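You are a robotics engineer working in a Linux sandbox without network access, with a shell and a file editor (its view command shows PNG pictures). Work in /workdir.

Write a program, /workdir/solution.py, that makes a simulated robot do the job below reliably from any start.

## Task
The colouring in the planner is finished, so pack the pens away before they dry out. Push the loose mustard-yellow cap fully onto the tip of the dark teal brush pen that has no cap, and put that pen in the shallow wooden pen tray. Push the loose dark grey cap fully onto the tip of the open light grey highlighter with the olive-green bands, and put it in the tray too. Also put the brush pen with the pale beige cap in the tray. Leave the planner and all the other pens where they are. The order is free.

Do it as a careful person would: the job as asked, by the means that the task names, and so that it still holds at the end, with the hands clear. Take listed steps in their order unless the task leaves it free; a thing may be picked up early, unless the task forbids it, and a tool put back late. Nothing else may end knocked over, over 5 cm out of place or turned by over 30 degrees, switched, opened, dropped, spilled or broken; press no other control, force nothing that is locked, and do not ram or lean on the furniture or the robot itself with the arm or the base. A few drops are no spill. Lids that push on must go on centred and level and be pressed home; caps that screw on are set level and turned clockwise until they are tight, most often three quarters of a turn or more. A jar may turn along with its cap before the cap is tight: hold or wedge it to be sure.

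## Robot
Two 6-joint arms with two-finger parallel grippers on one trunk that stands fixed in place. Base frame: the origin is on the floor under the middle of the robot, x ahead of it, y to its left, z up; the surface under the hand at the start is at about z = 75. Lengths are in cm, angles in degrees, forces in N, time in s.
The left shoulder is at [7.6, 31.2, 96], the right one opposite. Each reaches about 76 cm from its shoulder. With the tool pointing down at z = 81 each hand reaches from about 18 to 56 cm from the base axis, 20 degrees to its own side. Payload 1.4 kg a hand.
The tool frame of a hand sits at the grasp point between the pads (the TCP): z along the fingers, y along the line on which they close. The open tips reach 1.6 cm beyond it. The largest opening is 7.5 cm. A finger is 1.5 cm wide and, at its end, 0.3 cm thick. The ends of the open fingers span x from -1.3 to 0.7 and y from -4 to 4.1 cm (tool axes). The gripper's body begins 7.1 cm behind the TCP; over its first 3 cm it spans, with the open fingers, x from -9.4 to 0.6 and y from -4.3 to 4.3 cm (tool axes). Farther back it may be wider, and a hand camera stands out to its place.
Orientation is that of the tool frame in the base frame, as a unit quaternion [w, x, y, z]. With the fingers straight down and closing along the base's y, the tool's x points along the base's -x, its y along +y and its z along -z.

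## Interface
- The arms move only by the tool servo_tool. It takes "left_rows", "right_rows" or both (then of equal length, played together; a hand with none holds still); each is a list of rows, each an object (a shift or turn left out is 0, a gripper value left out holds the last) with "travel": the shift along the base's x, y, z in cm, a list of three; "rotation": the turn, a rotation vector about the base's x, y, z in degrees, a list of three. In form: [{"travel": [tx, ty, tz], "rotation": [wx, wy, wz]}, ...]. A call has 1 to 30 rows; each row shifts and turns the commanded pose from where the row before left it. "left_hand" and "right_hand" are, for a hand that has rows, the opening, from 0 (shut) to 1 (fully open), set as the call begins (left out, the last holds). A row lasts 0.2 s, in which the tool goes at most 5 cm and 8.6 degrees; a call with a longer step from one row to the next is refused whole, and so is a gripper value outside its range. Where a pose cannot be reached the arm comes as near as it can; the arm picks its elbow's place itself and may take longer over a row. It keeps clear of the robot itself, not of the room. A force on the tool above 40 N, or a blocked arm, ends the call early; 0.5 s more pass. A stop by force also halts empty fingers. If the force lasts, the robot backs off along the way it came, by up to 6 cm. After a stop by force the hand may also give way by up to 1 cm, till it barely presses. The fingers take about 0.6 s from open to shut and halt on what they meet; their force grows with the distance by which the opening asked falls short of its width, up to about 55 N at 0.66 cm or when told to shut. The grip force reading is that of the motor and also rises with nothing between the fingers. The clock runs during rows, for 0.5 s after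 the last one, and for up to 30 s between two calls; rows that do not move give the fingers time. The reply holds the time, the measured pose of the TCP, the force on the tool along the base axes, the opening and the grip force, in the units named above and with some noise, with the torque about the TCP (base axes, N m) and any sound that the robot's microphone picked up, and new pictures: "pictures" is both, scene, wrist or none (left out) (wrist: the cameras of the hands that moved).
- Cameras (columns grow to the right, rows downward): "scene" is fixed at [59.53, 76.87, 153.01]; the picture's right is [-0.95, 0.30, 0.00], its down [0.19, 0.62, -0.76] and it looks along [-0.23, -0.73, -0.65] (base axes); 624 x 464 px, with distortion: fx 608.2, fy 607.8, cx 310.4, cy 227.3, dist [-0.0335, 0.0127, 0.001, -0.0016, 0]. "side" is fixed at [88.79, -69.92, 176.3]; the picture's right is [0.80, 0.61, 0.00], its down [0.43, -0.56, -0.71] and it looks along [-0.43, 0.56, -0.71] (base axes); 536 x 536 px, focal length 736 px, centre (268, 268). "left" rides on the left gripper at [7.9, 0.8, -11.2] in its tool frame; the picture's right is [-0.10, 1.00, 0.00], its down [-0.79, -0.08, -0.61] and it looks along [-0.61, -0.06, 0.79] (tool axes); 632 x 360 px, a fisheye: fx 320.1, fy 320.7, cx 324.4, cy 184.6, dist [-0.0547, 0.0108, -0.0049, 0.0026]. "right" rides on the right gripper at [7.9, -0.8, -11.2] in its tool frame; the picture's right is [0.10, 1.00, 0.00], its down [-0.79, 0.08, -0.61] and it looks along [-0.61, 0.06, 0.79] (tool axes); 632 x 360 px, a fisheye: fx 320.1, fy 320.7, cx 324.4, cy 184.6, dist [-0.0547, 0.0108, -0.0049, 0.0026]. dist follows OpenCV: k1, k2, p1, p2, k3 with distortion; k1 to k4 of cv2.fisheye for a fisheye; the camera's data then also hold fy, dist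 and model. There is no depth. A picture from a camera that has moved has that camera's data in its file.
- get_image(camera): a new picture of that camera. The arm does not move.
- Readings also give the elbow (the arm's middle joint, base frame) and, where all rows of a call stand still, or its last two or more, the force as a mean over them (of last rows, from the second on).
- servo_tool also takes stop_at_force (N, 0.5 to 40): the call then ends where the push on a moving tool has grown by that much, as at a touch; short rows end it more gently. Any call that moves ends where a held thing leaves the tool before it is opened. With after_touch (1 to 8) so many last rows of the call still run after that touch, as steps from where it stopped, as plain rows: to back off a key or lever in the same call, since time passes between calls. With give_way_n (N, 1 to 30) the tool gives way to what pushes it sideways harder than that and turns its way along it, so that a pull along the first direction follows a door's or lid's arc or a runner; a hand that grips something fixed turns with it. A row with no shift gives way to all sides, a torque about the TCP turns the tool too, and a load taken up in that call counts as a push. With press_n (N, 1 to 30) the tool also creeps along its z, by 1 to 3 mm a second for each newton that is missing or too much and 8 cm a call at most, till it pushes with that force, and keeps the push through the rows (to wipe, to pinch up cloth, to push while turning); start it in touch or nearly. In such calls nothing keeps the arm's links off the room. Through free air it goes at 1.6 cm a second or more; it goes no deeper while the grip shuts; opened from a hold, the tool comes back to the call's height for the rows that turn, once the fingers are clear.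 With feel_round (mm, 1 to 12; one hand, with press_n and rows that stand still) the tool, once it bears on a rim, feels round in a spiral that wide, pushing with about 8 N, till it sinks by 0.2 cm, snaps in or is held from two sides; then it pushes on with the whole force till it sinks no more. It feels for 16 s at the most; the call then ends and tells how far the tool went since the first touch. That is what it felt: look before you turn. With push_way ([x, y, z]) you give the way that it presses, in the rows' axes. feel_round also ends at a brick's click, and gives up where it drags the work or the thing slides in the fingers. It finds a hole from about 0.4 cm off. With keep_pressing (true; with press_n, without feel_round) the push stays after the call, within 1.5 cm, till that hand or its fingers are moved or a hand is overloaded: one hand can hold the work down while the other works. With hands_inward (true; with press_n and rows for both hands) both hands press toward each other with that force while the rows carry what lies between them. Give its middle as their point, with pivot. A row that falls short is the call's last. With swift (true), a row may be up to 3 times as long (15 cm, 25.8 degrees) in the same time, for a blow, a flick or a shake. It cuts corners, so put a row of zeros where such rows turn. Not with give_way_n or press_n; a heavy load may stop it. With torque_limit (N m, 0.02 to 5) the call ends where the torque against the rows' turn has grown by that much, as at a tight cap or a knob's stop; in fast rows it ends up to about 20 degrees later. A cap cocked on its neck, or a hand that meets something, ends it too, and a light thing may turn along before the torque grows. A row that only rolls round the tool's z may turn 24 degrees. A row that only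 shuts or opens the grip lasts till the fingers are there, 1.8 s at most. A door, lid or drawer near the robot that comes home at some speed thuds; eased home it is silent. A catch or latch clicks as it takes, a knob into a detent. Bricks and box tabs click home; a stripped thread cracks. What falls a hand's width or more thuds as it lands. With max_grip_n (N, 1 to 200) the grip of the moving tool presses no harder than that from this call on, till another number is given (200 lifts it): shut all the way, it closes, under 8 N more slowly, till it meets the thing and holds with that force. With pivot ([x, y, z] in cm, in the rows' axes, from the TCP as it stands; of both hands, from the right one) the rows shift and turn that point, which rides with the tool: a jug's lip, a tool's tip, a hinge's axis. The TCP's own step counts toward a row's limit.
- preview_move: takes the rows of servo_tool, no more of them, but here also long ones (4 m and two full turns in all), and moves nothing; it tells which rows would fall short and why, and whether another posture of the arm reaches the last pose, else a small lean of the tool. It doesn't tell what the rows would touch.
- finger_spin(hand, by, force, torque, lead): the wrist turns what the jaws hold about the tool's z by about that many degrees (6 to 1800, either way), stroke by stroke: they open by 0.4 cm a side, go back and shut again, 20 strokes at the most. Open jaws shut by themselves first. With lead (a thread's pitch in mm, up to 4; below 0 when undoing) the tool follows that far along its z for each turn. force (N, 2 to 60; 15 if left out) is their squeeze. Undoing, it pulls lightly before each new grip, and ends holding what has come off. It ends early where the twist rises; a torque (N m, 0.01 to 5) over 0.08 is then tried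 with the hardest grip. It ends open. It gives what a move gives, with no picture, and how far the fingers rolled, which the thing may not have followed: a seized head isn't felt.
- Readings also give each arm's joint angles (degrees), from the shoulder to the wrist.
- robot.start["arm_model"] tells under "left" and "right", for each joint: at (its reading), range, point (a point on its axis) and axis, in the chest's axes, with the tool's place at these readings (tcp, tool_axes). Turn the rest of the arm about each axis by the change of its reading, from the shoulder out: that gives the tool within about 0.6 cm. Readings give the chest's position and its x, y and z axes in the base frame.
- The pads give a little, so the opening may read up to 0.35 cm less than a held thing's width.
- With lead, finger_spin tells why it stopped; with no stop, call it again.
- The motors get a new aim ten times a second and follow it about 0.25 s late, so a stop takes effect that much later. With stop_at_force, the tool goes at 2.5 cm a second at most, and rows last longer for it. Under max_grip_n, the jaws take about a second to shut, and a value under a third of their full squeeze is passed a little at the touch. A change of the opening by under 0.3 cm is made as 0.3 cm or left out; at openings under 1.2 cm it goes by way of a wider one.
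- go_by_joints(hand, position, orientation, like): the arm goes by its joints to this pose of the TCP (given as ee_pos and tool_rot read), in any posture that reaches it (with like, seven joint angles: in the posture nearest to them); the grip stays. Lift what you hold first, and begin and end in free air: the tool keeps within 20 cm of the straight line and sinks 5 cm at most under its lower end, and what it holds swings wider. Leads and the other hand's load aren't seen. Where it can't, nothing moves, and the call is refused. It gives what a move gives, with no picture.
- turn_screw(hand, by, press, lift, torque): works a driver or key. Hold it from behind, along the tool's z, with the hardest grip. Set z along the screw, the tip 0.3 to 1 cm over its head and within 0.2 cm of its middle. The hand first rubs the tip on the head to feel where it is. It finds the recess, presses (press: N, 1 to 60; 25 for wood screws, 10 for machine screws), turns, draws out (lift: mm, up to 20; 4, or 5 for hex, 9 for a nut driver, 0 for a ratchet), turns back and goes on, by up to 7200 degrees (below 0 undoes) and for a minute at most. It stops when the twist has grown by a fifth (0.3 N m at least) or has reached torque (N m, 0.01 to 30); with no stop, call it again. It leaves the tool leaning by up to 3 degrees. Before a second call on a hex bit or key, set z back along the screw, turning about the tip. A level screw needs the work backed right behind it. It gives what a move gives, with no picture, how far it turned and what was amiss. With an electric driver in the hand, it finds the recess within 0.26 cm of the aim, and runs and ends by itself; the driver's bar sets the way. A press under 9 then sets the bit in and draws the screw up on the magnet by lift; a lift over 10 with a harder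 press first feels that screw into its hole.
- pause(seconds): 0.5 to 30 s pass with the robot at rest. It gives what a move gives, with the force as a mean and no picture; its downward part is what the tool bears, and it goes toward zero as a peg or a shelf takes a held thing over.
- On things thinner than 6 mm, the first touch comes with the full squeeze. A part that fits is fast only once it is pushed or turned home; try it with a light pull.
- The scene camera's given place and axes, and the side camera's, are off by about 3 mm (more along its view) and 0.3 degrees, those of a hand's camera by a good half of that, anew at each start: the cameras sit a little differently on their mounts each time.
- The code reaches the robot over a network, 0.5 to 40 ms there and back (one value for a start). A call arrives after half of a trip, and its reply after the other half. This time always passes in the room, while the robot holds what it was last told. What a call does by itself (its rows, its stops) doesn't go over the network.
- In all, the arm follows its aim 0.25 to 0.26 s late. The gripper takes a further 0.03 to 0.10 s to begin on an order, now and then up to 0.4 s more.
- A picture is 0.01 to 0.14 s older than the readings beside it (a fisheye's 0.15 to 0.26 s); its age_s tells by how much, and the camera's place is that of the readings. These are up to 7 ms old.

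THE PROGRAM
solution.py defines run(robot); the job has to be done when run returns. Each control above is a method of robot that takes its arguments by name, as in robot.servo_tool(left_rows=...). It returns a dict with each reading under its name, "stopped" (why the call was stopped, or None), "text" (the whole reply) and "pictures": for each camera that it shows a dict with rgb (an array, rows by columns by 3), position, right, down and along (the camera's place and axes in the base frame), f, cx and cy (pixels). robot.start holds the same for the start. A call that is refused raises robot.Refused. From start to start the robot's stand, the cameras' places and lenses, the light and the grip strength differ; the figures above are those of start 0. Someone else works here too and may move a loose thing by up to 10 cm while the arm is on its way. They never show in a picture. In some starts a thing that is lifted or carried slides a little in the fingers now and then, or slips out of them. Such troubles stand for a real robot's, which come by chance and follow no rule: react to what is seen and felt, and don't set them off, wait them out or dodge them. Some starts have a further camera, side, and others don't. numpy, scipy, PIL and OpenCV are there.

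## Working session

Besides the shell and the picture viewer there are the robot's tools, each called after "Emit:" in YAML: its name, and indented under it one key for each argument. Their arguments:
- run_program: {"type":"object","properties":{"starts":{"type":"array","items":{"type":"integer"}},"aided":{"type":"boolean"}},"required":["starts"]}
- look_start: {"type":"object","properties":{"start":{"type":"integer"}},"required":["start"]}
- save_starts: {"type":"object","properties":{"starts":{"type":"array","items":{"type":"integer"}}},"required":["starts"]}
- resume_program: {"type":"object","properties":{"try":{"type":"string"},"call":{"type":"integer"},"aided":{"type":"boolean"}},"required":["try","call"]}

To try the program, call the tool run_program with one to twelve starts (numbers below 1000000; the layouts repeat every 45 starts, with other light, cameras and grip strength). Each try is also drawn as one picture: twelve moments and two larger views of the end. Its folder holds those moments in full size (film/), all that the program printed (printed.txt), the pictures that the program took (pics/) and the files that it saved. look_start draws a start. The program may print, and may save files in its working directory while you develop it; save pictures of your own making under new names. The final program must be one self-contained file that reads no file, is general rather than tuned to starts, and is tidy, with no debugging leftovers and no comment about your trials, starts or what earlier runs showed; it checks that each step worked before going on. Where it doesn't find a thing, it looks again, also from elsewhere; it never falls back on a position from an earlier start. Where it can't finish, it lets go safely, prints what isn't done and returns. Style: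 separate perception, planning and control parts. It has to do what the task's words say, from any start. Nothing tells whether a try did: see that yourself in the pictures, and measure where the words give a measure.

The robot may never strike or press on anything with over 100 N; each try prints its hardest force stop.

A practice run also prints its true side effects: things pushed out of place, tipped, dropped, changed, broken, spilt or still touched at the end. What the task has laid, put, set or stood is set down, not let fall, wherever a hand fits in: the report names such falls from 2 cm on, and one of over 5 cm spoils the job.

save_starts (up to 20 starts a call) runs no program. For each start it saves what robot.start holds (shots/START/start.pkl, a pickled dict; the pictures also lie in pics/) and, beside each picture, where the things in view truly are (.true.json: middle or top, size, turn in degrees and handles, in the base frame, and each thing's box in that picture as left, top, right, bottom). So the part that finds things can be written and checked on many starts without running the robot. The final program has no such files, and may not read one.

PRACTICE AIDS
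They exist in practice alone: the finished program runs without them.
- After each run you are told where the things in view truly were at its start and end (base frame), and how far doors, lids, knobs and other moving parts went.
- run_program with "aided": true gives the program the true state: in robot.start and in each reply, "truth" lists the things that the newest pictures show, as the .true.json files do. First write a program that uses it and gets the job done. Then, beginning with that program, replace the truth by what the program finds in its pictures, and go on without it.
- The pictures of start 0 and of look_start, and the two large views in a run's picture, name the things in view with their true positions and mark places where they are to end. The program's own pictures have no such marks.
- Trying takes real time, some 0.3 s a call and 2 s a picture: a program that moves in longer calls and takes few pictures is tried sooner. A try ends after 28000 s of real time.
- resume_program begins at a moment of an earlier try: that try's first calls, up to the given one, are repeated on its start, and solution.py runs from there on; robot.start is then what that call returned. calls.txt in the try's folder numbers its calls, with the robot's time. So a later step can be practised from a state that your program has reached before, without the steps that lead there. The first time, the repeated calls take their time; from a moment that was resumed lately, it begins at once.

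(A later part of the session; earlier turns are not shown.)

```bash
cd /workdir; cat src/e_control.py; cat dev/tail.py; cat dev/dry.py
```

```text
# ======================================================================
# Control
# ======================================================================

FULL_OPENING = 7.5
DRAG = np.array([0.28, 0.62, 0.31, 0.3, 0.32, 0.28])  # by which friction keeps each joint behind its aim


class Trouble(Exception):
    """A step did not work out; the table has to be looked at again."""


class Arm:
    """One arm: its measured joint angles `q`, its commanded ones `aim`, and the rod that it holds, in tool axes.
    A joint comes to rest short of its aim by `bias`, and by `drag` against the way that it moved."""

    def __init__(self, start, side):
        self.side, self.sign = side, 1 if side == "left" else -1
        self.kin, self.held = Kinematics(start, side), None
        self.read(start)
        self.aim, self.bias, self.drag, self.lessons = self.q, np.zeros(6), DRAG, 0

    def read(self, reply):
        tool = Rotation.from_quat(np.roll(reply[self.side + "_tool_rot"], -1)).as_matrix()
        self.q = self.kin.read_joints(np.array(reply[self.side + "_ee_pos"]), tool)
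        self.opening = reply[self.side + "_grip_width"]

    @property
    def pose(self):
        return self.kin.pose(self.q)

    @property
    def load(self):
        return self.held.carried(*self.pose)

    @property
    def grips(self):
        return -0.45 < self.opening - 2 * self.held.kind.radius < 0.55

    def sight_load(self, view):
        """Note by the hand's own view how its load now sits."""
        fit = fit_held(self.held, view)
        if fit.good:
            self.held = fit.rod.in_hand(*self.pose)

    def learn(self, goal, way):
        """Correct bias and drag by what a short move missed; most so in a new posture."""
        gain, self.lessons = max(0.6 - 0.1 * self.lessons, 0.3), self.lessons + 1
        self.bias = np.clip(self.bias + gain * (goal - self.q), -2, 2)
        self.drag = np.clip(self.drag + gain / 3 * (goal - self.q) * way, 0.7 * DRAG, 1.5 * DRAG)

    def regain_aim(self):
        """In free air: correct an aim of which track was lost at a stop.  Gives whether it was."""
        astray = np.abs(self.aim - self.q).max() > 2
        if astray:
            self.aim, self.bias = self.q, np.zeros(6)
        return astray

    def rows(self, path, pace):
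        """Servo rows that take the commanded pose through these joint angles, each within a pace and a swing."""
        tcps, tools, _, _ = self.kin.chain(np.vstack([self.aim, path]))
        rows = []
        for shift, spin in zip(np.diff(tcps, axis=0), turn_vector(tools[1:] @ np.swapaxes(tools[:-1], 1, 2))):
            count = int(max(norm(shift) / pace, norm(spin) / 7.5)) + 1
            rows += [{"travel": (shift / count).tolist(), "rotation": (spin / count).tolist()}] * count
        return rows


class Rig:
    """Both arms' motions and cameras."""

    def __init__(self, robot, scene):
        self.robot, self.scene, self.heard = robot, scene, []
        self.arms = Arm(robot.start, "left"), Arm(robot.start, "right")

    def other(self, arm):
        return self.arms[arm is self.arms[0]]

    def read(self, reply):
        for arm in self.arms:
            arm.read(reply)
        return reply

    def play(self, paths, pace=3.5, rest=2, opening=None):
        """Run the arms' commanded poses along their paths together."""
        rows = {arm: arm.rows(path, pace) for arm, path in paths.items()}
        leads = {arm: arm.aim - arm.q for arm in paths}
        total = max(map(len, rows.values())) + rest
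        for first in range(0, total, 30):
            call = {arm.side + "_rows": (own + [{}] * total)[first:min(first + 30, total)] for arm, own in rows.items()}
            if opening is not None:
                call.update({arm.side + "_hand": opening / FULL_OPENING for arm in paths})
            try:
                reply = self.read(self.robot.servo_tool(**call))
            except self.robot.Refused as refusal:
                reply = {"stopped": str(refusal)}
            self.heard += str(reply.get("heard") or "").split()
            if reply["stopped"] or "out of reach" in reply["text"]:
                for arm in paths:
                    arm.aim = arm.q if reply["stopped"] else arm.q + leads[arm]
                raise Trouble(f"a move was cut short: {reply['stopped'] or 'out of reach'}")
        for arm, path in paths.items():
            arm.aim = path[-1]

    def check_grips(self):
        """Make sure that whatever is meant to be held still is."""
        lost = [arm for arm in self.arms if arm.held and not arm.grips]
        names = " and the ".join(arm.held.kind.name for arm in lost)
        for arm in lost:
            arm.held = None
        if lost:
            raise Trouble(f"the {names} is not between the fingers")

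    def set_fingers(self, arm, opening):
        self.play({arm: [arm.aim]}, rest=3, opening=opening)

    def let_go(self, arm, wider):
        held, arm.held = arm.held, None
        self.set_fingers(arm, 2 * held.kind.radius + wider)

    def travel(self, arm, tcp, tool, opening=None):
        """Bring a hand to a pose over the things on the table."""
        goal = arm.kin.joints(tcp, tool)
        for _ in range(2):
            path = plan_path(self.scene, arm, self.other(arm), goal) if arm.kin.margin(goal) > 0 else None
            if path is None:
                raise Trouble(f"the {arm.side} hand has no free way")
            self.play({arm: path}, opening=opening)
            self.check_grips()
            arm.lessons = 0
            if not arm.regain_aim():
                return
        raise Trouble(f"the {arm.side} hand fell short")

    def glide(self, arm, tcp, tool, tries=1, tolerance=0.06, opening=None):
        """Move a hand straight to a pose, aiming each joint beyond its friction.  Gives how far off it ends."""
        for _ in range(tries):
            start, attitude = arm.pose
            share = np.linspace(0, 1, int(norm(tcp - start) / 0.8) + 2)[:, None]
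            path = arm.kin.joints(start + share * (tcp - start), turn(share * turn_vector(tool @ attitude.T)) @ attitude)
            if arm.kin.margin(path[-1]) < 0:
                raise Trouble(f"the {arm.side} hand is at the end of its reach")
            way = np.sign(path[-1] - arm.q) * (np.abs(path[-1] - arm.q) > 0.04)
            aims = path + way * arm.drag
            self.play({arm: np.vstack([aims, *[aims[-1]] * 3, path[-1]]) + arm.bias}, rest=0, opening=opening)
            arm.learn(path[-1], way)
            self.check_grips()
            if norm(arm.pose[0] - tcp) < tolerance:
                break
        return arm.pose[0] - tcp

    def touch(self, arm, tcp, tool):
        """Glide toward a pose from which something may keep the hand; nothing is learnt from falling short."""
        learnt = arm.bias, arm.drag, arm.lessons
        off = self.glide(arm, tcp, tool)
        arm.bias, arm.drag, arm.lessons = learnt
        return off

    def shift(self, arm, by):
        tcp, tool = arm.pose
        return self.touch(arm, tcp + by, tool)

    def stand_by(self, arm):
        """Take a hand out of the other's way, to its own side; a load stays low over the table."""
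        tcp, tool = np.array([31.0, 42.0 * arm.sign, TABLE_Z + 18]), hand_axes(direction(180 + 10 * arm.sign))
        if arm.held:
            tcp[2] += CLEAR_Z - lowest(tcp, tool, arm.held, arm.opening)
        if norm(arm.pose[0] - tcp) > 2:
            self.travel(arm, tcp, tool)

    def recover(self):
        """After trouble: note what has been lost, raise both hands, and part them if they are close."""
        for arm in self.arms:
            if arm.held and not arm.grips:
                arm.held = None
        for arm, other in (self.arms, self.arms[::-1]):
            by = max(CLEAR_Z - lowest(*arm.pose, arm.held, arm.opening), 0) * UP
            if gap_between(*figure(arm.kin, arm.q, arm.held), *figure(other.kin, other.q, other.held)) < 2.5:
                wider = by + 2.5 * unit((arm.pose[0] - other.pose[0]) * [1, 1, 0])
                if np.isfinite(posture_cost(self.scene, arm.kin, (arm.pose[0] + wider)[None], arm.pose[1][None], None)):
                    by = wider
            if norm(by) > 0.5:
                self.shift(arm, by)

    def look(self, *arms):
        """New views from these hands' cameras, each with the other arm masked."""
        reply = self.read(self.robot.servo_tool(**{arm.side + "_rows": [{}] for arm in arms}, pictures="wrist"))
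        self.check_grips()
        views = [View(reply["pictures"][arm.side], arm.kin, arm.q, arm.opening) for arm in arms]
        for view, other in zip(views, map(self.other, arms)):
            view.hide_fingers(*other.pose, other.opening, 6)
            view.hide_balls(other.kin.body(other.q)[FINGER_BALLS:], BODY_RADII[FINGER_BALLS:])
        return views


# ---------------- development only
import pickle, time, traceback
np.set_printoptions(suppress=True, linewidth=200, precision=2)
VERBOSE = 2
_NAMES = {"open brush pen": "ochre brush pen", "mustard cap": "ochre pen cap", "open highlighter": "olive highlighter", "grey cap": "olive highlighter cap",
          "beige-capped pen": "sand brush pen", "capped highlighter": "olive highlighter", "capped brush pen": "ochre brush pen"}
class Rec:
    def __init__(s, robot): s.r = robot; s.start = robot.start; s.log = [('start', {}, robot.start)]; s.Refused = robot.Refused; s.notes = []
    def __getattr__(s, n):
        f = getattr(s.r, n)
        def g(**k):
            o = f(**k); s.log.append((n, k, o))
            m = [l for l in o['text'].split('\n') if not l.startswith(('left_', 'right_', 'chest', 'time', 'left joints', 'right joints', 'truth', 'Picture', 'picture'))]
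            if n == 'servo_tool' and (o.get('stopped') or o.get('heard') or 'reach' in o['text']): say('MSG', o.get('stopped'), o.get('heard'), str(m)[:300])
            return o
        return g
def say(*a, loud=False):
    line = f"[{len(REC.log)-1} t{REC.log[-1][2].get('time', 0):.0f}] " + ' '.join(str(x) for x in a)
    REC.notes.append(line)
    if loud: print(line)
def _truth(name):
    for t in REC.log[-1][2].get('truth', []):
        if t['name'] == _NAMES.get(name, name) and 'centre' in t: return np.array(t['centre']), t.get('yaw'), t.get('tilt')
def _fmt(r): return f"{r.kind.name} mid {r.middle} hd {heading_of(r.way):.1f} rise {np.degrees(np.arcsin(r.way[2])):.1f}"
def _wrap(cls, name, after=None, before=None):
    f = getattr(cls, name) if cls else globals()[name]
    def g(*a, **k):
        if before: before(*a, **k)
        r = f(*a, **k)
        if after: after(r, *a, **k)
        return r
    if cls: setattr(cls, name, g)
    else: globals()[name] = g
def _snap(tag, job):
    STATES.append((len(REC.log) - 1, tag, pickle.dumps(dict(err=[a.kin.error for a in job.rig.arms], aim=[a.aim for a in job.rig.arms],
        held=[a.held and (a.held.kind.name, a.held.front, a.held.way) for a in job.rig.arms], tray=job.scene.tray and (job.scene.tray.middle, job.scene.tray.heading, job.scene.tray.edge),
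        rods={k.name: (r.front, r.way) for k, r in job.scene.rods.items()}, bare=np.packbits(job.scene.bare), capped=[p in job.capped for p in PAIRS]))))
STATES = []
_wrap(Job, '__init__', after=lambda r, job, robot: globals().__setitem__('JOB', job))
_wrap(Job, 'cap', before=lambda job, p: _snap('cap', job)); _wrap(Job, 'pack', before=lambda job, p: _snap('pack', job))
_wrap(Rig, 'look', after=lambda r, *a: _snap('look', JOB))
_wrap(None, 'calibrate', after=lambda r, v: say('calibrated', r))
_wrap(Job, 'survey', after=lambda r, job: say('survey', job.scene.tray, *['\n      ' + _fmt(x) for x in job.scene.rods.values()]))
_wrap(Handling, 'take', before=lambda s, h: say('TAKE', h.held.kind.name, h.arm.side, f'back {h.held.pad_place:.1f} way', h.held.way), after=lambda r, s, h: say(' width', h.arm.opening))
_wrap(Handling, 'put', before=lambda s, a, p: say('PUT', a.side, _fmt(p)))
_wrap(Capping, 'carry_out', before=lambda s: say('MEET', s.pen_arm.side, s.meeting.tip, heading_of(s.meeting.way).round(), s.meeting.way[2].round(2), np.array(s.meeting.rolls)), after=lambda r, s: say('CAPPED'))
_wrap(None, 'recognise', after=lambda r, rod, v: len(v) == 1 and say(' spot', _fmt(r[0]), f'sure {r[1]:.2f}', 'moved', r[0].middle - rod.middle, 'T', _truth(rod.kind.name)))
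_wrap(None, 'fit_held', after=lambda f, h, v: say(' load', _fmt(f.rod), f'sup {f.support:.2f}', f.lengths, f.anchors, f'back {h.pad_place:.2f}>{f.rod.in_hand(v.tcp, v.tool).pad_place:.2f}', 'T', _truth(f.rod.kind.name)))
_wrap(None, 'fit_facing', after=lambda f, h, v, o, c: say(' face', _fmt(f.rod), f'sup {f.support:.2f}', f.lengths, 'moved', f.rod.in_hand(v.tcp, v.tool).at(1) - h.at(1), f.rod.in_hand(v.tcp, v.tool).way, 'T', _truth(f.rod.kind.name)))
def _gap(a): p, c = a[0].load, a[1].load; return f'gap {(c.front - p.front) @ p.way:.2f} miss {norm(np.cross(c.front - p.front, p.way)):.2f} skew {angle_between(p.way, -c.way):.1f}'
_wrap(Capping, 'sight', after=lambda r, s: say(' SIGHT', r, _gap(s.arms)))
_wrap(Capping, 'thread', after=lambda r, s: say(' THREADED', r, _gap(s.arms)))
_wrap(Capping, 'cap_pose', before=lambda s, g: VERBOSE > 1 and say(f'   to {g:.2f} from', _gap(s.arms)))
_wrap(Capping, 'seat', after=lambda r, s: say(' SEATED', r))
_wrap(Handling, 'tuck', after=lambda r, s, *a: say(' tucked', _fmt(r)))
_wrap(Rig, 'glide', after=lambda r, s, a, *x, **k: VERBOSE > 1 and say('   glide', a.side, r))
_wrap(Capping, 'press', after=lambda r, s, rest, f, *a: say(f'  press {f:.1f}', _gap(s.arms), s.rig.heard, 'strain', *[np.abs(x.aim - x.q).max().round(1) for x in s.arms], 'lag', *[norm(x.kin.pose(x.aim)[0] - x.pose[0]).round(1) for x in s.arms]))
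_wrap(Trouble, '__init__', before=lambda s, t: say('TROUBLE', t))
ROUNDS = 1
_run = run
def run(robot):
    global REC
    REC = Rec(robot); t = time.process_time()
    try: _run(REC)
    except Exception: say(traceback.format_exc(), loud=True)
    finally:
        say('end cpu', round(time.process_time() - t), loud=True)
        open('notes.txt', 'w').write('\n'.join(REC.notes) + '\n'); pickle.dump(REC.log, open('log.pkl', 'wb')); pickle.dump(STATES, open('states.pkl', 'wb'))
# dry run: ideal arms, stubbed vision.  dry.py layout [seed with disturbances]
exec(open('/workdir/dev/fake.py').read())
from types import SimpleNamespace as NS
RUNS=('010_start0','010_start5','010_start6','010_start7')
class World:
    Refused=RuntimeError
    def __init__(s,layout,seed):
        run=RUNS[layout]; fn=f'/workdir/out/start_{run}.pkl'
        if not os.path.exists(fn): pickle.dump({k:v for k,v in pickle.load(open(f'/workdir/runs/{run}/log.pkl','rb'))[0][2].items() if k!='pictures'},open(fn,'wb'))
        s.start=pickle.load(open(fn,'rb')); m,h,e,R,s.bare,sp=pickle.load(open(f'/workdir/out/scene_{run}.pkl','rb'))
        s.tray=Tray(m,h,e); s.rods={KINDS[n]:Rod(KINDS[n],*v) for n,v in R.items()}; s.arms={k:Arm(s.start,k) for k in('left','right')}
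        s.calls=0; s.rng=np.random.default_rng(seed); s.seed=seed; s.worst={}; s.moves=1 if seed else 0; s.slips=2 if seed else 0
        s.cmd={k:a.kin.chain(a.q)[:2] for k,a in s.arms.items()}
    def note(s,k,v):
        if v<s.worst.get(k,(99,))[0]: s.worst[k]=(round(float(v),2),s.calls)
    def servo_tool(s,**k):
        s.calls+=1; o=dict(stopped=None,text='')
        for side,a in s.arms.items():
            if side+'_hand' in k:
                want=k[side+'_hand']*7.5
                if a.held and want>1.3:
                    r=a.load; z=75+0.5*(s.tray.inside(r.middle)>0)
                    if r.kind.name in('grey cap','mustard cap') and s.snapped: pass
                    else: s.rods[r.kind]=Rod(r.kind,np.r_[r.front[:2],z],DOWN) if r.standing else Rod(r.kind,np.r_[r.front[:2],z+r.kind.radius],unit(r.way*[1,1,0]))
                    a.held=None; s.snapped=False
                if want==0 and not a.held:
                    for kind,r in list(s.rods.items()):
                        if r.distance(a.pose[0]+a.pose[1][:,2])<0.3: a.held=s.rods.pop(kind).in_hand(*a.pose); a.held=JOB.lasthold.held if JOB.lasthold.held.kind is kind else a.held
                a.opening=max(want,2*a.held.kind.radius if a.held else 0)
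            tcp,tool=s.cmd[side]
            for r in k.get(side+'_rows',[]):
                assert norm(np.array(r.get('travel',[0,0,0.])))<5 and norm(np.array(r.get('rotation',[0,0,0.])))<8.6
                if r:
                    tcp=tcp+np.array(r['travel']); tool=turn(r['rotation'])@tool; a.q=a.kin.read_joints(tcp,tool)
                    b=a.kin.body(a.q); o2=s.arms['left' if side=='right' else 'right']
                    s.note('plat',(norm(np.maximum(np.maximum(PLATFORM[0]-b,b-PLATFORM[1]),0))-BODY_RADII).min())
                    s.note('arms',gap_between(b[3:],BODY_RADII[3:],o2.kin.body(o2.q)[3:],BODY_RADII[3:])); s.note('margin',a.kin.margin(a.q)); s.note('low',lowest(*a.pose,a.held,a.opening)-75)
            s.cmd[side]=tcp,tool
            if a.held and s.slips and len(k.get(side+'_rows',[]))>8 and s.rng.random()<0.06:
                r=a.load; way=unit(r.way*[1,1,0]); r=Rod(r.kind,np.r_[r.front[:2],75+r.kind.radius],way)
                if JOB.scene.room(r.spine(),r.kind).min()>1:
                    print('   SLIP',r.kind.name,r.middle); s.rods[r.kind]=r; a.held=None; a.opening=0; s.slips-=1; o['stopped']='left the tool'
            o[side+'_ee_pos']=tcp; o[side+'_tool_rot']=np.roll(Rotation.from_matrix(tool).as_quat(),1); o[side+'_grip_width']=a.opening
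        return o
    snapped=False
DRAG=np.zeros(6)
def look(s,*arms): W.calls+=1; s.check_grips(); return [NS(tcp=a.pose[0],tool=a.pose[1],arm=a,hide_balls=lambda *x:0) for a in arms]
Rig.look=look
calibrate=lambda v:1000
def TableMap(views): return NS(views=views,find_tray=lambda:Tray(W.tray.middle,W.tray.heading,W.tray.edge),find=lambda k,t:(W.rods.get(k),1.0*(k in W.rods)),shows=lambda r:True,seen=np.ones_like(W.bare),bare=W.bare)
def recognise(rod,views):
    t=W.rods.get(rod.kind)
    return (t,1.0) if t is not None and norm(t.middle-rod.middle)<1.2 else (rod,0.0)
Scene.settled=lambda s,r,v:r
fit_held=lambda h,v:Fit(h.carried(v.tcp,v.tool),1,np.array([2.]),2)
fit_facing=lambda h,v,o,c:Fit(h.carried(v.tcp,v.tool),1,np.array([2.,2]),0)
Scene.tray_stays=lambda s,v:True; is_bare=lambda v,p:True
def press(s,rest,f,*a):
    W.calls+=1
    if f>=14 and not W.snapped:
        s.rig.heard.append('snap'); W.snapped=True; a=W.arms[s.pen_arm.side]; a.held=Rod(s.pair.capped,a.held.at(s.pair.depth-s.pair.cap.length),a.held.way)
Capping.press=press
def pre(cls,name,f):
    g=getattr(cls,name); setattr(cls,name,lambda *a,**k:(f(*a,**k),g(*a,**k))[1])
def on_take(s,h):
    JOB.lasthold=h; r=s.scene.rods[h.held.kind]; print(W.calls,'take',h.held.kind.name,h.arm.side,f'back {h.held.pad_place:.1f}',h.held.way,'at',r.middle)
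    if W.moves and W.rng.random()<0.3:
        for _ in range(50):
            d=direction(W.rng.uniform(0,360))*W.rng.uniform(4,10); m=Rod(r.kind,r.front+d,r.way)
            if s.scene.room(m.spine(),r.kind).min()>1.5 and m.middle[0]<r.middle[0]+3: W.rods[r.kind]=m; W.moves-=1; print('   MOVED',d); break
pre(Handling,'take',on_take)
pre(Handling,'put',lambda s,a,p:print(W.calls,'put',a.side,p.middle,heading_of(p.way).round()))
pre(Capping,'carry_out',lambda s:print(W.calls,'meet',s.pen_arm.side,s.meeting.tip,heading_of(s.meeting.way).round(),s.meeting.way[2].round(2),np.array(s.meeting.rolls),[np.abs(a.kin.strain(a.kin.joints(*s.meeting.pose(a.held,r)),15*s.meeting.push(r),s.meeting.tip)).max().round() for r,a in enumerate(s.arms)]))
pre(Job,'work',lambda s:globals().__setitem__('JOB',s))
for spec in sys.argv[1:]:
    lay,seed=(list(map(int,spec.split(':')))+[0])[:2]; W=World(lay,seed); t=time.time(); print('== layout',lay,'seed',seed); run(W); print('calls',W.calls,W.worst,'cpu',round(time.time()-t))
```

```bash
cd /workdir; cat src/c_things.py
```

```text
# ======================================================================
# Perception: pens, caps and the tray
# ======================================================================


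def ramp(value, off, on):
    return np.clip((value - off) / (on - off), 0, 1)


def shade(tints, colour):
    """How well tints fit a named colour, from 0 to 1."""
    blue, green, light = np.moveaxis(tints, -1, 0)
    if colour == "warm":
        return ramp(blue, 0.6, 0.38)
    if colour == "wood":
        return ramp(blue, 0.27, 0.19) * ramp(blue, -0.42, -0.28) * ramp(green - 0.25 * blue, -0.14, -0.07) * ramp(light, -1, -0.8)
    if colour == "teal":
        return ramp(blue, 0.4, 0.65) * ramp(green, 0.22, 0.34) * ramp(light, 0.05, -0.12)
    if colour == "light":
        return ramp(blue, 0.4, 0.6) * ramp(green, 0.42, 0.34) * ramp(light, -0.6, -0.35) * ramp(light, 0.42, 0.3)
    if colour == "banded":
        return ramp(blue, 0.7, 0.45) * ramp(green, 0.08, 0.14) * ramp(light, -0.6, -0.35)
    if colour == "dark":
        return ramp(blue - 0.45 * light, 0.4, 0.6) * ramp(green - 0.35 * blue, 0.13, 0.07) * ramp(light, 0.0, -0.2)
    if colour == "mustard":
        return ramp(blue, -0.1, -0.3)
    return ramp(blue, 0.16, 0.28) * ramp(blue, 0.62, 0.5) * ramp(green, -0.05, 0.02) * ramp(light, -0.75, -0.5)


def blend(views, points):
    """The views' tints at these points, the sharpest views counting most, and whether any view shows them."""
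    total, weights = np.zeros(points.shape), np.full(points.shape[:-1], 1e-9)
    for view in views:
        pixels, coarse = view.project(points), view.coarseness(points)
        weight = view.sees(pixels) * (coarse < 0.35) / (coarse + 0.05) ** 4
        total += view.sample(view.tints, pixels) * weight[..., None]
        weights += weight
    return total / weights[..., None], weights > 1e-6


def likeness(rod, tints_at, least=0.0, lenient=False):
    """How well each of an array of places shows the rod's colours, with bare flanks.  `tints_at` gives tints
    and visibility at points.  To be `lenient` is to let parts be hidden, and one of them look wrong."""
    kind, score = rod.kind, np.ones(len(rod.front))
    flanks = [(0.2 * kind.length, 0.9 * kind.length, "warm", side * (kind.radius + 0.6)) for side in (-1, 1)]
    for first, last, colour, offset in [part + (0.0,) for part in kind.colours] + flanks:
        alive = np.flatnonzero(score > least)
        if not len(alive):
            break
        points = Rod(kind, rod.front[alive], rod.way[alive]).along(np.linspace(first, last, 7))
        across = unit(np.cross(rod.way[alive], UP))[:, None]
        fits = []
        for shift in (-0.42, 0.0, 0.42) if colour == "mustard" else (offset,):
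            tints, seen = tints_at(points + shift * across)
            fits.append(np.where(seen, shade(tints, colour), 0.85 * lenient or 0.7 * (colour in ("warm", "wood"))))
        score[alive] *= np.clip(np.max(fits, 0).mean(1) / (0.4 if colour == "banded" else 0.85), 0.45 * lenient, 1)
    return score


def best_apart(rods, scores, least, count=6):
    """The best few of an array of places, no two of them alike."""
    chosen, scores = [], scores.copy()
    while len(chosen) < count and len(scores) and scores.max() > least:
        near = (norm(rods.front - rods.front[scores.argmax()]) < 2.5) & (rods.way @ rods.way[scores.argmax()] > 0.8)
        top = near & (scores > 0.9 * scores.max())
        chosen.append(Rod(rods.kind, rods.front[top].mean(0), unit(rods.way[top].mean(0))))
        scores[near] = 0
    return chosen


def upright_likeness(rod, views):
    """How well each of an array of places shows a standing cap, with bare table on both its sides."""
    total, weights = np.zeros(len(rod.front)), np.full(len(rod.front), 1e-9)
    points = rod.along(np.linspace(0.5, rod.kind.length - 0.1, 5))
    for view in views if len(points) else ():
        across = unit(np.cross(points - view.eye, UP)) * (rod.kind.radius + 0.75)
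        pixels = view.project(np.stack([points, points + across, points - across]))
        tints = view.sample(view.tints, pixels)
        weight = view.sees(pixels).all((0, 2)) / (view.coarseness(rod.front) + 0.05) ** 2
        total += weight * shade(tints[0], rod.kind.colours[0][2]).mean(1) * shade(tints[1:], "wood").mean(2).prod(0)
        weights += weight
    return total / weights


SCAN_STEP = 0.025


def scan(view, kind, centres, ways, reach):
    """The steps from wood toward the kind's colour along lines through the centres; NaN where the view shows none."""
    offsets = np.arange(-reach - 0.4, reach + 0.41, SCAN_STEP)
    pixels = view.project(centres[:, None] + offsets[:, None] * ways[:, None])
    blur = np.clip(0.6 / np.median(norm(np.diff(pixels, axis=1))), 2.0, 5.0)
    blue = view.sample(view.tints, pixels) @ [1.0, 0.0, -kind.darkness]
    steps = 3.5 * blur * ndimage.gaussian_filter1d(blue, blur, axis=1, order=1)
    return offsets, np.where(ndimage.minimum_filter1d(view.sees(pixels), 9, axis=1), steps, np.nan)


def centre_of_step(offsets, steps, near):
    weights = np.maximum(np.nan_to_num(steps), 0) ** 2 * (np.abs(offsets - near[:, None]) < 0.17) + 1e-12
    return (weights * offsets).sum(1) / weights.sum(1)


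def outline_cues(rod, view, reach, free):
    """Where the view shows the rod's middle line: (place on the rod, normal, offset along it) for each
    station at which both edges show, and the number of stations in view."""
    stations = np.array([(s, np.interp(s, (a, b), (ra, rb)), sign) for a, b, ra, rb, sign in rod.kind.outline
                         for s in np.arange(a, b + 0.01, 0.2)])
    back, radius, sign = stations.T
    centres = rod.at(back)
    normals = unit(np.cross(centres - view.eye, rod.way))
    offsets, lead = scan(view, rod.kind, centres - radius[:, None] * normals, normals, reach)
    _, trail = scan(view, rod.kind, centres + radius[:, None] * normals, normals, reach)
    lead, trail = lead * sign[:, None], -trail * sign[:, None]
    shown = ~np.isnan(lead + trail)[:, len(offsets) // 2] & (angle_between(centres - view.eye, rod.way) % 168 > 12)
    shown &= (free[0] < back) & (back < free[1])
    both = np.nan_to_num(np.minimum(ndimage.maximum_filter1d(np.nan_to_num(lead), 5, axis=1),
                                    ndimage.maximum_filter1d(np.nan_to_num(trail), 5, axis=1)))
    both *= np.abs(offsets) <= reach
    near = offsets[both.argmax(1)]
    found = (centre_of_step(offsets, lead, near) + centre_of_step(offsets, trail, near)) / 2
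    good = shown & (both.max(1) > 0.16)
    return back[good], normals[good], found[good], shown.sum()


def step_cues(rod, view, reach):
    """Where the view shows the rod's ends and colour borders, in the form that outline_cues gives."""
    back, radius, sign, end = np.array(rod.kind.steps, float).T
    sight = unit(rod.at(back) - view.eye)
    sideways = unit(np.cross(sight, rod.way))
    facing = unit(np.cross(sideways, rod.way))
    facing *= -np.sign(dot(facing, sight))[:, None]
    face_shows = (end > 0) & ((sight @ rod.way < 0) == (back < 1))
    points = rod.at(back) + facing * np.where(face_shows, -radius, radius)[:, None]
    normals = unit(rod.way - sight * (sight @ rod.way)[:, None])
    slant = normals @ rod.way
    steps = 0
    for share in (-0.35, 0.0, 0.35):
        offsets, line = scan(view, rod.kind, points + share * radius[:, None] * sideways, normals, reach)
        steps = steps - line * sign[:, None] / 3
    shifts = offsets[np.abs(offsets) <= reach]
    together = sum(np.interp(shifts * k, offsets, np.clip(np.nan_to_num(line), -0.3, 0.8)) for k, line in zip(slant, steps))
    near = shifts[np.argmax(together - 0.1 * (shifts / reach) ** 2)] * slant
    found = centre_of_step(offsets, steps, near)
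    strength = np.array([np.interp(at, offsets, line) for at, line in zip(found, steps)])
    good = np.nan_to_num(strength) > 0.2
    return back[good], normals[good], found[good]


@dataclass
class Fit:
    """A rod as the views show it: the share of its visible outline that was found, that outline's length
    in each view, and the number of ends and borders that fix it lengthwise."""

    rod: Rod
    support: float
    lengths: np.ndarray
    anchors: int

    @property
    def good(self):
        return self.support > 0.5 and self.lengths.sum() > 0.5 and self.anchors > 0


def fit_rod(rod, views, pivot, across, spread, reach=(0.8, 1.3), free=(-1, np.inf)):
    """Refine a rod's place.  `spread` is the doubt about the given one at `pivot` (back from the front):
    lengthwise, along `across` and square to both in cm, then of its direction those two ways in degrees.
    `reach` is how far to seek sideways and lengthwise, `free` the stretch of its outline that nothing covers."""
    across = unit(across - rod.way * (across @ rod.way))
    frame = np.array([rod.way, across, np.cross(rod.way, across)])
    spread = np.r_[spread[:3], np.radians(spread[3:])]
    origin, state = rod.at(pivot), np.zeros(5)
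    for sideways, lengthwise in (reach, (0.6 * reach[0], reach[1]), (0.25, 0.4), (0.2, 0.25)):
        cues, shown = [], 0
        for number, view in enumerate(views):
            *line, count = outline_cues(rod, view, sideways, free)
            shown += count
            steps = step_cues(rod, view, lengthwise) if reach[1] else ()
            for found, mark, error in ((line, number, 2.0), (steps, -1, 1.0)):
                error *= 0.012 + 0.2 * norm(origin - view.eye) / view.lens[0, 0]
                cues += [(back, *normal, offset, error, mark) for back, normal, offset in zip(*found)]
        if not cues:
            return Fit(rod, 0.0, np.zeros(len(views)), 0)
        cues = np.array(cues)
        normals, (offsets, errors, marks) = cues[:, 1:4] @ frame.T, cues[:, 4:].T
        slope = np.c_[normals, normals[:, 1:] * (pivot - cues[:, :1])]
        wanted = offsets + slope @ state
        for tolerance in sideways * np.array([2, 1, 0.5, 0.25, 0.2]):
            trust = 1 / errors**2 / (1 + ((wanted - slope @ state) / max(tolerance, 0.07)) ** 2) ** 2
            state = np.linalg.solve((slope.T * trust) @ slope + np.diag(spread**-2), (slope.T * trust) @ wanted)
        way = unit(np.r_[1, state[3:]] @ frame)
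        rod = Rod(rod.kind, origin + state[:3] @ frame + pivot * way, way)
    agree = np.abs(wanted - slope @ state) < np.where(marks < 0, 0.25, 0.08 + errors)
    lengths = 0.2 * np.array([(agree & (marks == number)).sum() for number in range(len(views))])
    return Fit(rod, min((agree & (marks >= 0)).sum() / max(shown, 1), 1.0), lengths, int((agree & (marks < 0)).sum()))


def fit_resting(rod, views, level=True):
    """Refine a rod at rest.  Unless it is known to be `level`, its height and slope are found too."""
    if rod.standing:
        fit = fit_rod(rod, views, 0.0, direction(0), (0.02, 1, 1, 0.1, 0.1))
        fit.rod = Rod(rod.kind, fit.rod.front, DOWN)
        return fit
    height, slope = (0.002, 0.01) if level else (0.7, 4)
    return fit_rod(rod, views, rod.kind.length / 2, np.cross(rod.way, UP), (1.5, 1, height, 8, slope))


def fit_held(held, view):
    """Refine a rod that the pads hold by their own hand's view, which tells how far it has slid along itself."""
    fits = []
    for slide in (0.0, -0.7, 0.7, -1.4, 1.4):
        rod = Rod(held.kind, held.at(slide), held.way).carried(view.tcp, view.tool)
        fit = fit_rod(rod, [view], held.pad_place + slide, view.tool[:, 1], (0.5, 0.1, 0.002, 1.0, 0.01), (0.5, 0.45))
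        fits.append((fit.good * (fit.anchors + 4 * fit.support - 0.4 * abs(slide)), fit))
    return max(fits, key=lambda entry: entry[0])[1]


def fit_facing(held, own, other, covered):
    """Refine a rod that the pads hold by both hands' views; its front is `covered` this far.  It is taken
    to have swung between the pads only if the other hand's view shows that beyond doubt."""
    rod, free = held.carried(own.tcp, own.tool), (covered, held.pad_place - 0.85)
    steady, swung = (fit_rod(rod, [own, other], 1.0, own.tool[:, 1], (0.002, 1.5, 1.5, 3.0, swing), (1.2, 0), free)
                     for swing in (0.3, 12.0))
    return swung if swung.lengths[1] > 1.3 and angle_between(swung.rod.way, steady.rod.way) > 4.5 else steady


def is_bare(view, place):
    """Whether the view shows nothing but wood where a rod is to lie."""
    points = place.spine(15)[:, None] + np.array([-0.5, 0.0, 0.5])[:, None] * unit(np.cross(place.way, UP))
    tints, seen = blend([view], points)
    return ((shade(tints, "warm") < 0.5) & seen).sum() < 4


def find_rim(views, guess, reach, swing):
    """The tray near a guess, by the light stripe of its rim, and how plainly its second faintest side shows."""
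    step, best = 0.1, (-np.inf, guess, 0.0)
    half = np.round((Tray.INNER + Tray.WALL / 2) / step).astype(int)
    span = int(reach / step)
    along, across = np.meshgrid(*[np.arange(-n - span - 8, n + span + 9) * step for n in half], indexing="ij")
    for heading in guess.heading + swing:
        frame = Tray(guess.middle, heading)
        points = frame.point(along, across, Tray.RIM_Z)
        ridges, weights = np.zeros((2,) + along.shape), np.zeros(along.shape)
        for view in views:
            pixels = view.project(points)
            tints = view.sample(view.tints, pixels)
            light = tints[..., 2]
            weight = ndimage.minimum_filter(view.sees(pixels), 11) / (view.coarseness(points) + 0.1) ** 2
            for axis in (0, 1):
                top, side = ndimage.uniform_filter1d(light, 4, axis, origin=0), ndimage.uniform_filter1d(light, 3, axis)
                top = (top + np.roll(top, -1, axis)) / 2
                rises = np.clip([top - np.roll(side, shift, axis) for shift in (-4, 4)], -0.2, 0.35)
                ridges[axis] += weight * rises.mean(0) * shade(tints, "warm")
            weights += weight
        sums, counts = [], []
        for axis in (0, 1):
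            for store, raster in ((sums, ridges[axis] / (weights + 1e-9)), (counts, (weights > 0) * 1.0)):
                line = ndimage.uniform_filter1d(raster, 2 * half[1 - axis] - 9, 1 - axis)
                for sign in (-1, 1):
                    i, j = half + 8 + sign * half * np.eye(2, dtype=int)[axis]
                    store.append(line[i:i + 2 * span + 1, j:j + 2 * span + 1])
        score = np.sum(sums, 0)
        cell = np.unravel_index(score.argmax(), score.shape)
        if score[cell] > best[0]:
            plain = np.sort([s[cell] / max(c[cell], 0.15) for s, c in zip(sums, counts)])[1]
            best = score[cell], Tray(frame.point(*((np.array(cell) - span) * step), 0)[:2], heading), plain
    return best[1:]


def points_forward(rod, views):
    """Whether an open pen shows slimmer at its supposed tip than at its other end."""
    first, _, slim, full, _ = rod.kind.outline[0]
    if full - slim < 0.1:
        return True
    back = np.r_[first, first + 0.25, rod.kind.length - 0.3 - np.linspace(0, 1, 5)]
    tints, seen = blend(views, rod.at(back)[:, None] + np.linspace(-0.7, 0.7, 15)[:, None] * np.cross(rod.way, UP))
    bulk = np.clip(tints[..., 0], 0, 1).sum(1)
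    return not seen.all() or bulk[:2].mean() < bulk[2:].mean()


SURE = 0.25


def recognise(rod, views):
    """A resting rod refined by the views, and how surely they show it there, from 0 to 1.
    One view is taken for a close look at a known thing: it need not show all of it, and tells nothing of its height."""
    close = len(views) == 1
    fit = fit_resting(rod, views, close)
    if not fit.good or not (close or points_forward(fit.rod, views)):
        return fit.rod, 0.0
    if rod.standing:
        return fit.rod, fit.support * upright_likeness(fit.rod.as_array, views)[0]
    return fit.rod, fit.support * likeness(fit.rod.as_array, lambda points: blend(views, points), lenient=close)[0]


class TableMap:
    """What a set of views shows at the height of a lying pen."""

    HEIGHT = TABLE_Z + 0.6

    def __init__(self, views):
        self.views, self.plan = views, Plan(0.2)
        self.tints, self.seen = blend(views, self.plan.points(self.HEIGHT))
        wood = ndimage.binary_opening((shade(self.tints, "wood") > 0.5) & self.seen, np.ones((5, 5)))
        patches, _ = ndimage.label(wood)
        self.bare = wood & (np.bincount(patches.ravel())[patches] * self.plan.step**2 > 40)
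        self.on_table = ndimage.distance_transform_edt(~self.bare) * self.plan.step < 1.6

    def tints_at(self, points):
        return self.plan.lookup(self.tints, points), self.plan.lookup(self.seen, points)

    def shows(self, rod):
        """Whether the views are sharp enough at a rod's place to tell if it is there."""
        points = rod.spine()
        return np.any([view.sees(view.project(points)) & (view.coarseness(points) < 0.16) for view in self.views], 0).all()

    def lying(self, kind, allowed):
        """Rough places at which a thing of this kind may lie."""
        first, last, colour = kind.colours[0]
        seeds = self.plan.points(self.HEIGHT)[(shade(self.tints, colour) > 0.6) & self.seen & allowed]
        seeds = seeds[::len(seeds) // 6000 + 1]
        ways = direction(np.arange(0, 360, 2 if kind.length > 10 else 6))
        fronts = seeds[:, None] + ways * (first + last) / 2
        rods = Rod(kind, fronts.reshape(-1, 3), np.tile(ways, (len(seeds), 1)))
        likely = shade(self.tints_at(rods.at(first))[0], colour) * shade(self.tints_at(rods.at(last))[0], colour) > 0.1
        rods = Rod(kind, rods.front[likely], rods.way[likely])
        return best_apart(rods, likeness(rods, self.tints_at, 0.2), 0.2)

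    def standing(self, kind, allowed):
        """Rough places at which a cap of this kind may stand on its mouth."""
        tops = self.plan.points(TABLE_Z + kind.length - 0.2)
        tints, seen = blend(self.views, tops)
        fronts = tops[(shade(tints, kind.colours[0][2]) > 0.4) & seen & allowed] - (kind.length - 0.2) * UP
        rods = Rod(kind, fronts, np.tile(DOWN, (len(fronts), 1)))
        return best_apart(rods, upright_likeness(rods, self.views), 0.2)

    def find(self, kind, tray):
        """The likeliest thing of this kind outside the tray's own row of pens, and how surely it is one."""
        allowed = self.on_table & ~tray.taken(self.plan.xy)
        guesses = self.lying(kind, allowed) + (self.standing(kind, allowed) if kind is GREY_CAP else [])
        found = [recognise(guess, self.views) for guess in guesses]
        return max(found, key=lambda entry: entry[1], default=(None, 0.0))

    def find_tray(self):
        """The tray, found from the row of teal pens in it, or None."""
        teal = shade(self.tints, "teal") * self.seen
        cell = np.unravel_index(ndimage.gaussian_filter(teal, 4 / self.plan.step).argmax(), teal.shape)
        row = np.r_[self.plan.xy[cell], Tray.RIM_Z]
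        gx, gy = np.gradient(ndimage.gaussian_filter(teal, 1)) * (norm(self.plan.xy - row[:2]) < 6)
        heading = np.degrees(np.arctan2(-2 * (gx * gy).sum(), (gy**2 - gx**2).sum())) / 2
        views = sorted(self.views, key=lambda view: view.coarseness(row) + 1 - view.sees(view.project(row)))[:4]
        tray, _ = find_rim(views, Tray(row[:2], heading), 8.0, np.arange(-3, 3.1, 1.5))
        tray, plain = find_rim(views, tray, 0.6, np.arange(-1.5, 1.6, 0.5))
        if plain < 0.06:
            return None
        if tray.local(row)[1] < 0:
            tray.heading += 180
        across = np.arange(-Tray.INNER[1], Tray.INNER[1], 0.1)
        points = tray.point(np.linspace(-6, 2, 17)[:, None], across, Tray.FLOOR_Z + 0.5)
        pens = shade(blend(views, points)[0], "teal").mean(0) > 0.5
        tray.edge = across[pens.argmax()] - 0.1
        return tray


class Scene:
    """What is known of the table: the tray, the job's things that are at rest, and the room among the others."""

    def __init__(self):
        self.tray, self.tray_views, self.rods, self.plan = None, [], {}, Plan(0.2)
        self.bare = np.zeros(self.plan.shape, bool)
        self.spacing = np.zeros(self.plan.shape)

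    def update(self, table, kinds):
        """Take in a new map, and seek the things of these kinds in it."""
        tray = table.find_tray()
        if tray is not None:
            self.move_tray(tray)
            self.tray_views = table.views
        if self.tray is None:
            return
        found = []
        for kind in kinds:
            again = recognise(self.rods[kind], table.views) if kind in self.rods else (None, 0.0)
            found.append(again if again[1] > SURE else table.find(kind, self.tray))
        self.rods = {kind: rod for kind, rod in self.rods.items() if not table.shows(rod)}
        for rod, sureness in sorted(found, key=lambda entry: -entry[1]):
            if sureness > SURE and all(other.distance(rod.middle) > 0 for other in self.rods.values() if other.kind is not rod.kind):
                self.rods[rod.kind] = self.settled(rod, table.views)
        points = self.plan.points(TABLE_Z)
        self.bare = np.where(table.seen, table.bare, self.bare) | (self.tray.inside(points) > -1.2)
        for rod in self.rods.values():
            self.bare |= rod.distance(points) < (3.0 if rod.standing else 0.85)
        self.spacing = ndimage.distance_transform_edt(self.bare) * self.plan.step

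    def settled(self, rod, views):
        """The rod refitted as lying level, unless something props it up."""
        height = self.floor(rod.middle) + rod.kind.radius
        if rod.standing or rod.middle[2] > height + 0.75 or abs(rod.way[2]) > 0.04 + 0.25 / rod.kind.length:
            return rod
        return fit_resting(Rod(rod.kind, np.r_[rod.front[:2], height], unit(rod.way * [1, 1, 0])), views).rod

    def move_tray(self, tray):
        """Note where the tray now is; what lay in it has gone along."""
        if self.tray is not None:
            tray.edge = self.tray.edge
            for kind, rod in self.rods.items():
                if self.tray.inside(rod.middle) > 0:
                    self.rods[kind] = rod.in_hand(*self.tray.frame).carried(*tray.frame)
        self.tray = tray

    def tray_stays(self, view):
        """Whether a view shows the tray's own row of pens where the last survey did."""
        along, across = grid(np.arange(-11, 11.1, 0.3), np.arange(self.tray.edge - 0.3, Tray.INNER[1] + 1.5, 0.3))
        points = self.tray.point(along, across, Tray.FLOOR_Z + 0.7)
        before, known = blend(self.tray_views, points)
        shifts = np.transpose(grid(*[np.arange(-3, 3.1, 0.3)] * 2, [0]))
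        now, seen = blend([view], points + shifts[:, None])
        seen = (seen & known)[..., None]
        before, now = (seen * (tints - (seen * tints).sum(1, keepdims=True) / (seen.sum(1, keepdims=True) + 1e-9))
                       for tints in (before, now))
        match = (before * now).sum((1, 2)) / np.sqrt((before**2).sum((1, 2)) * (now**2).sum((1, 2)) + 1e-9)
        return match[norm(shifts) < 1].max() > max(0.5, match.max() - 0.08)

    def floor(self, points):
        return np.where(self.tray.inside(points) > 0, Tray.FLOOR_Z, TABLE_Z)

    def room(self, points, ignoring=None):
        """The level distance from each point to the nearest thing, wall or edge."""
        inside = self.tray.inside(points)
        within = np.minimum(inside, self.tray.edge - self.tray.local(points)[..., 1])
        room = np.where(inside > 0, within, np.minimum(self.plan.lookup(self.spacing, points), -inside - Tray.WALL))
        for kind, rod in self.rods.items():
            if kind is not ignoring:
                room = np.minimum(room, rod.distance(points))
        return room

    def packed(self, kind):
        rod = self.rods.get(kind)
        return rod is not None and self.tray.inside(rod.spine()).min() > -1.2 and rod.spine()[:, 2].max() < Tray.RIM_Z
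```

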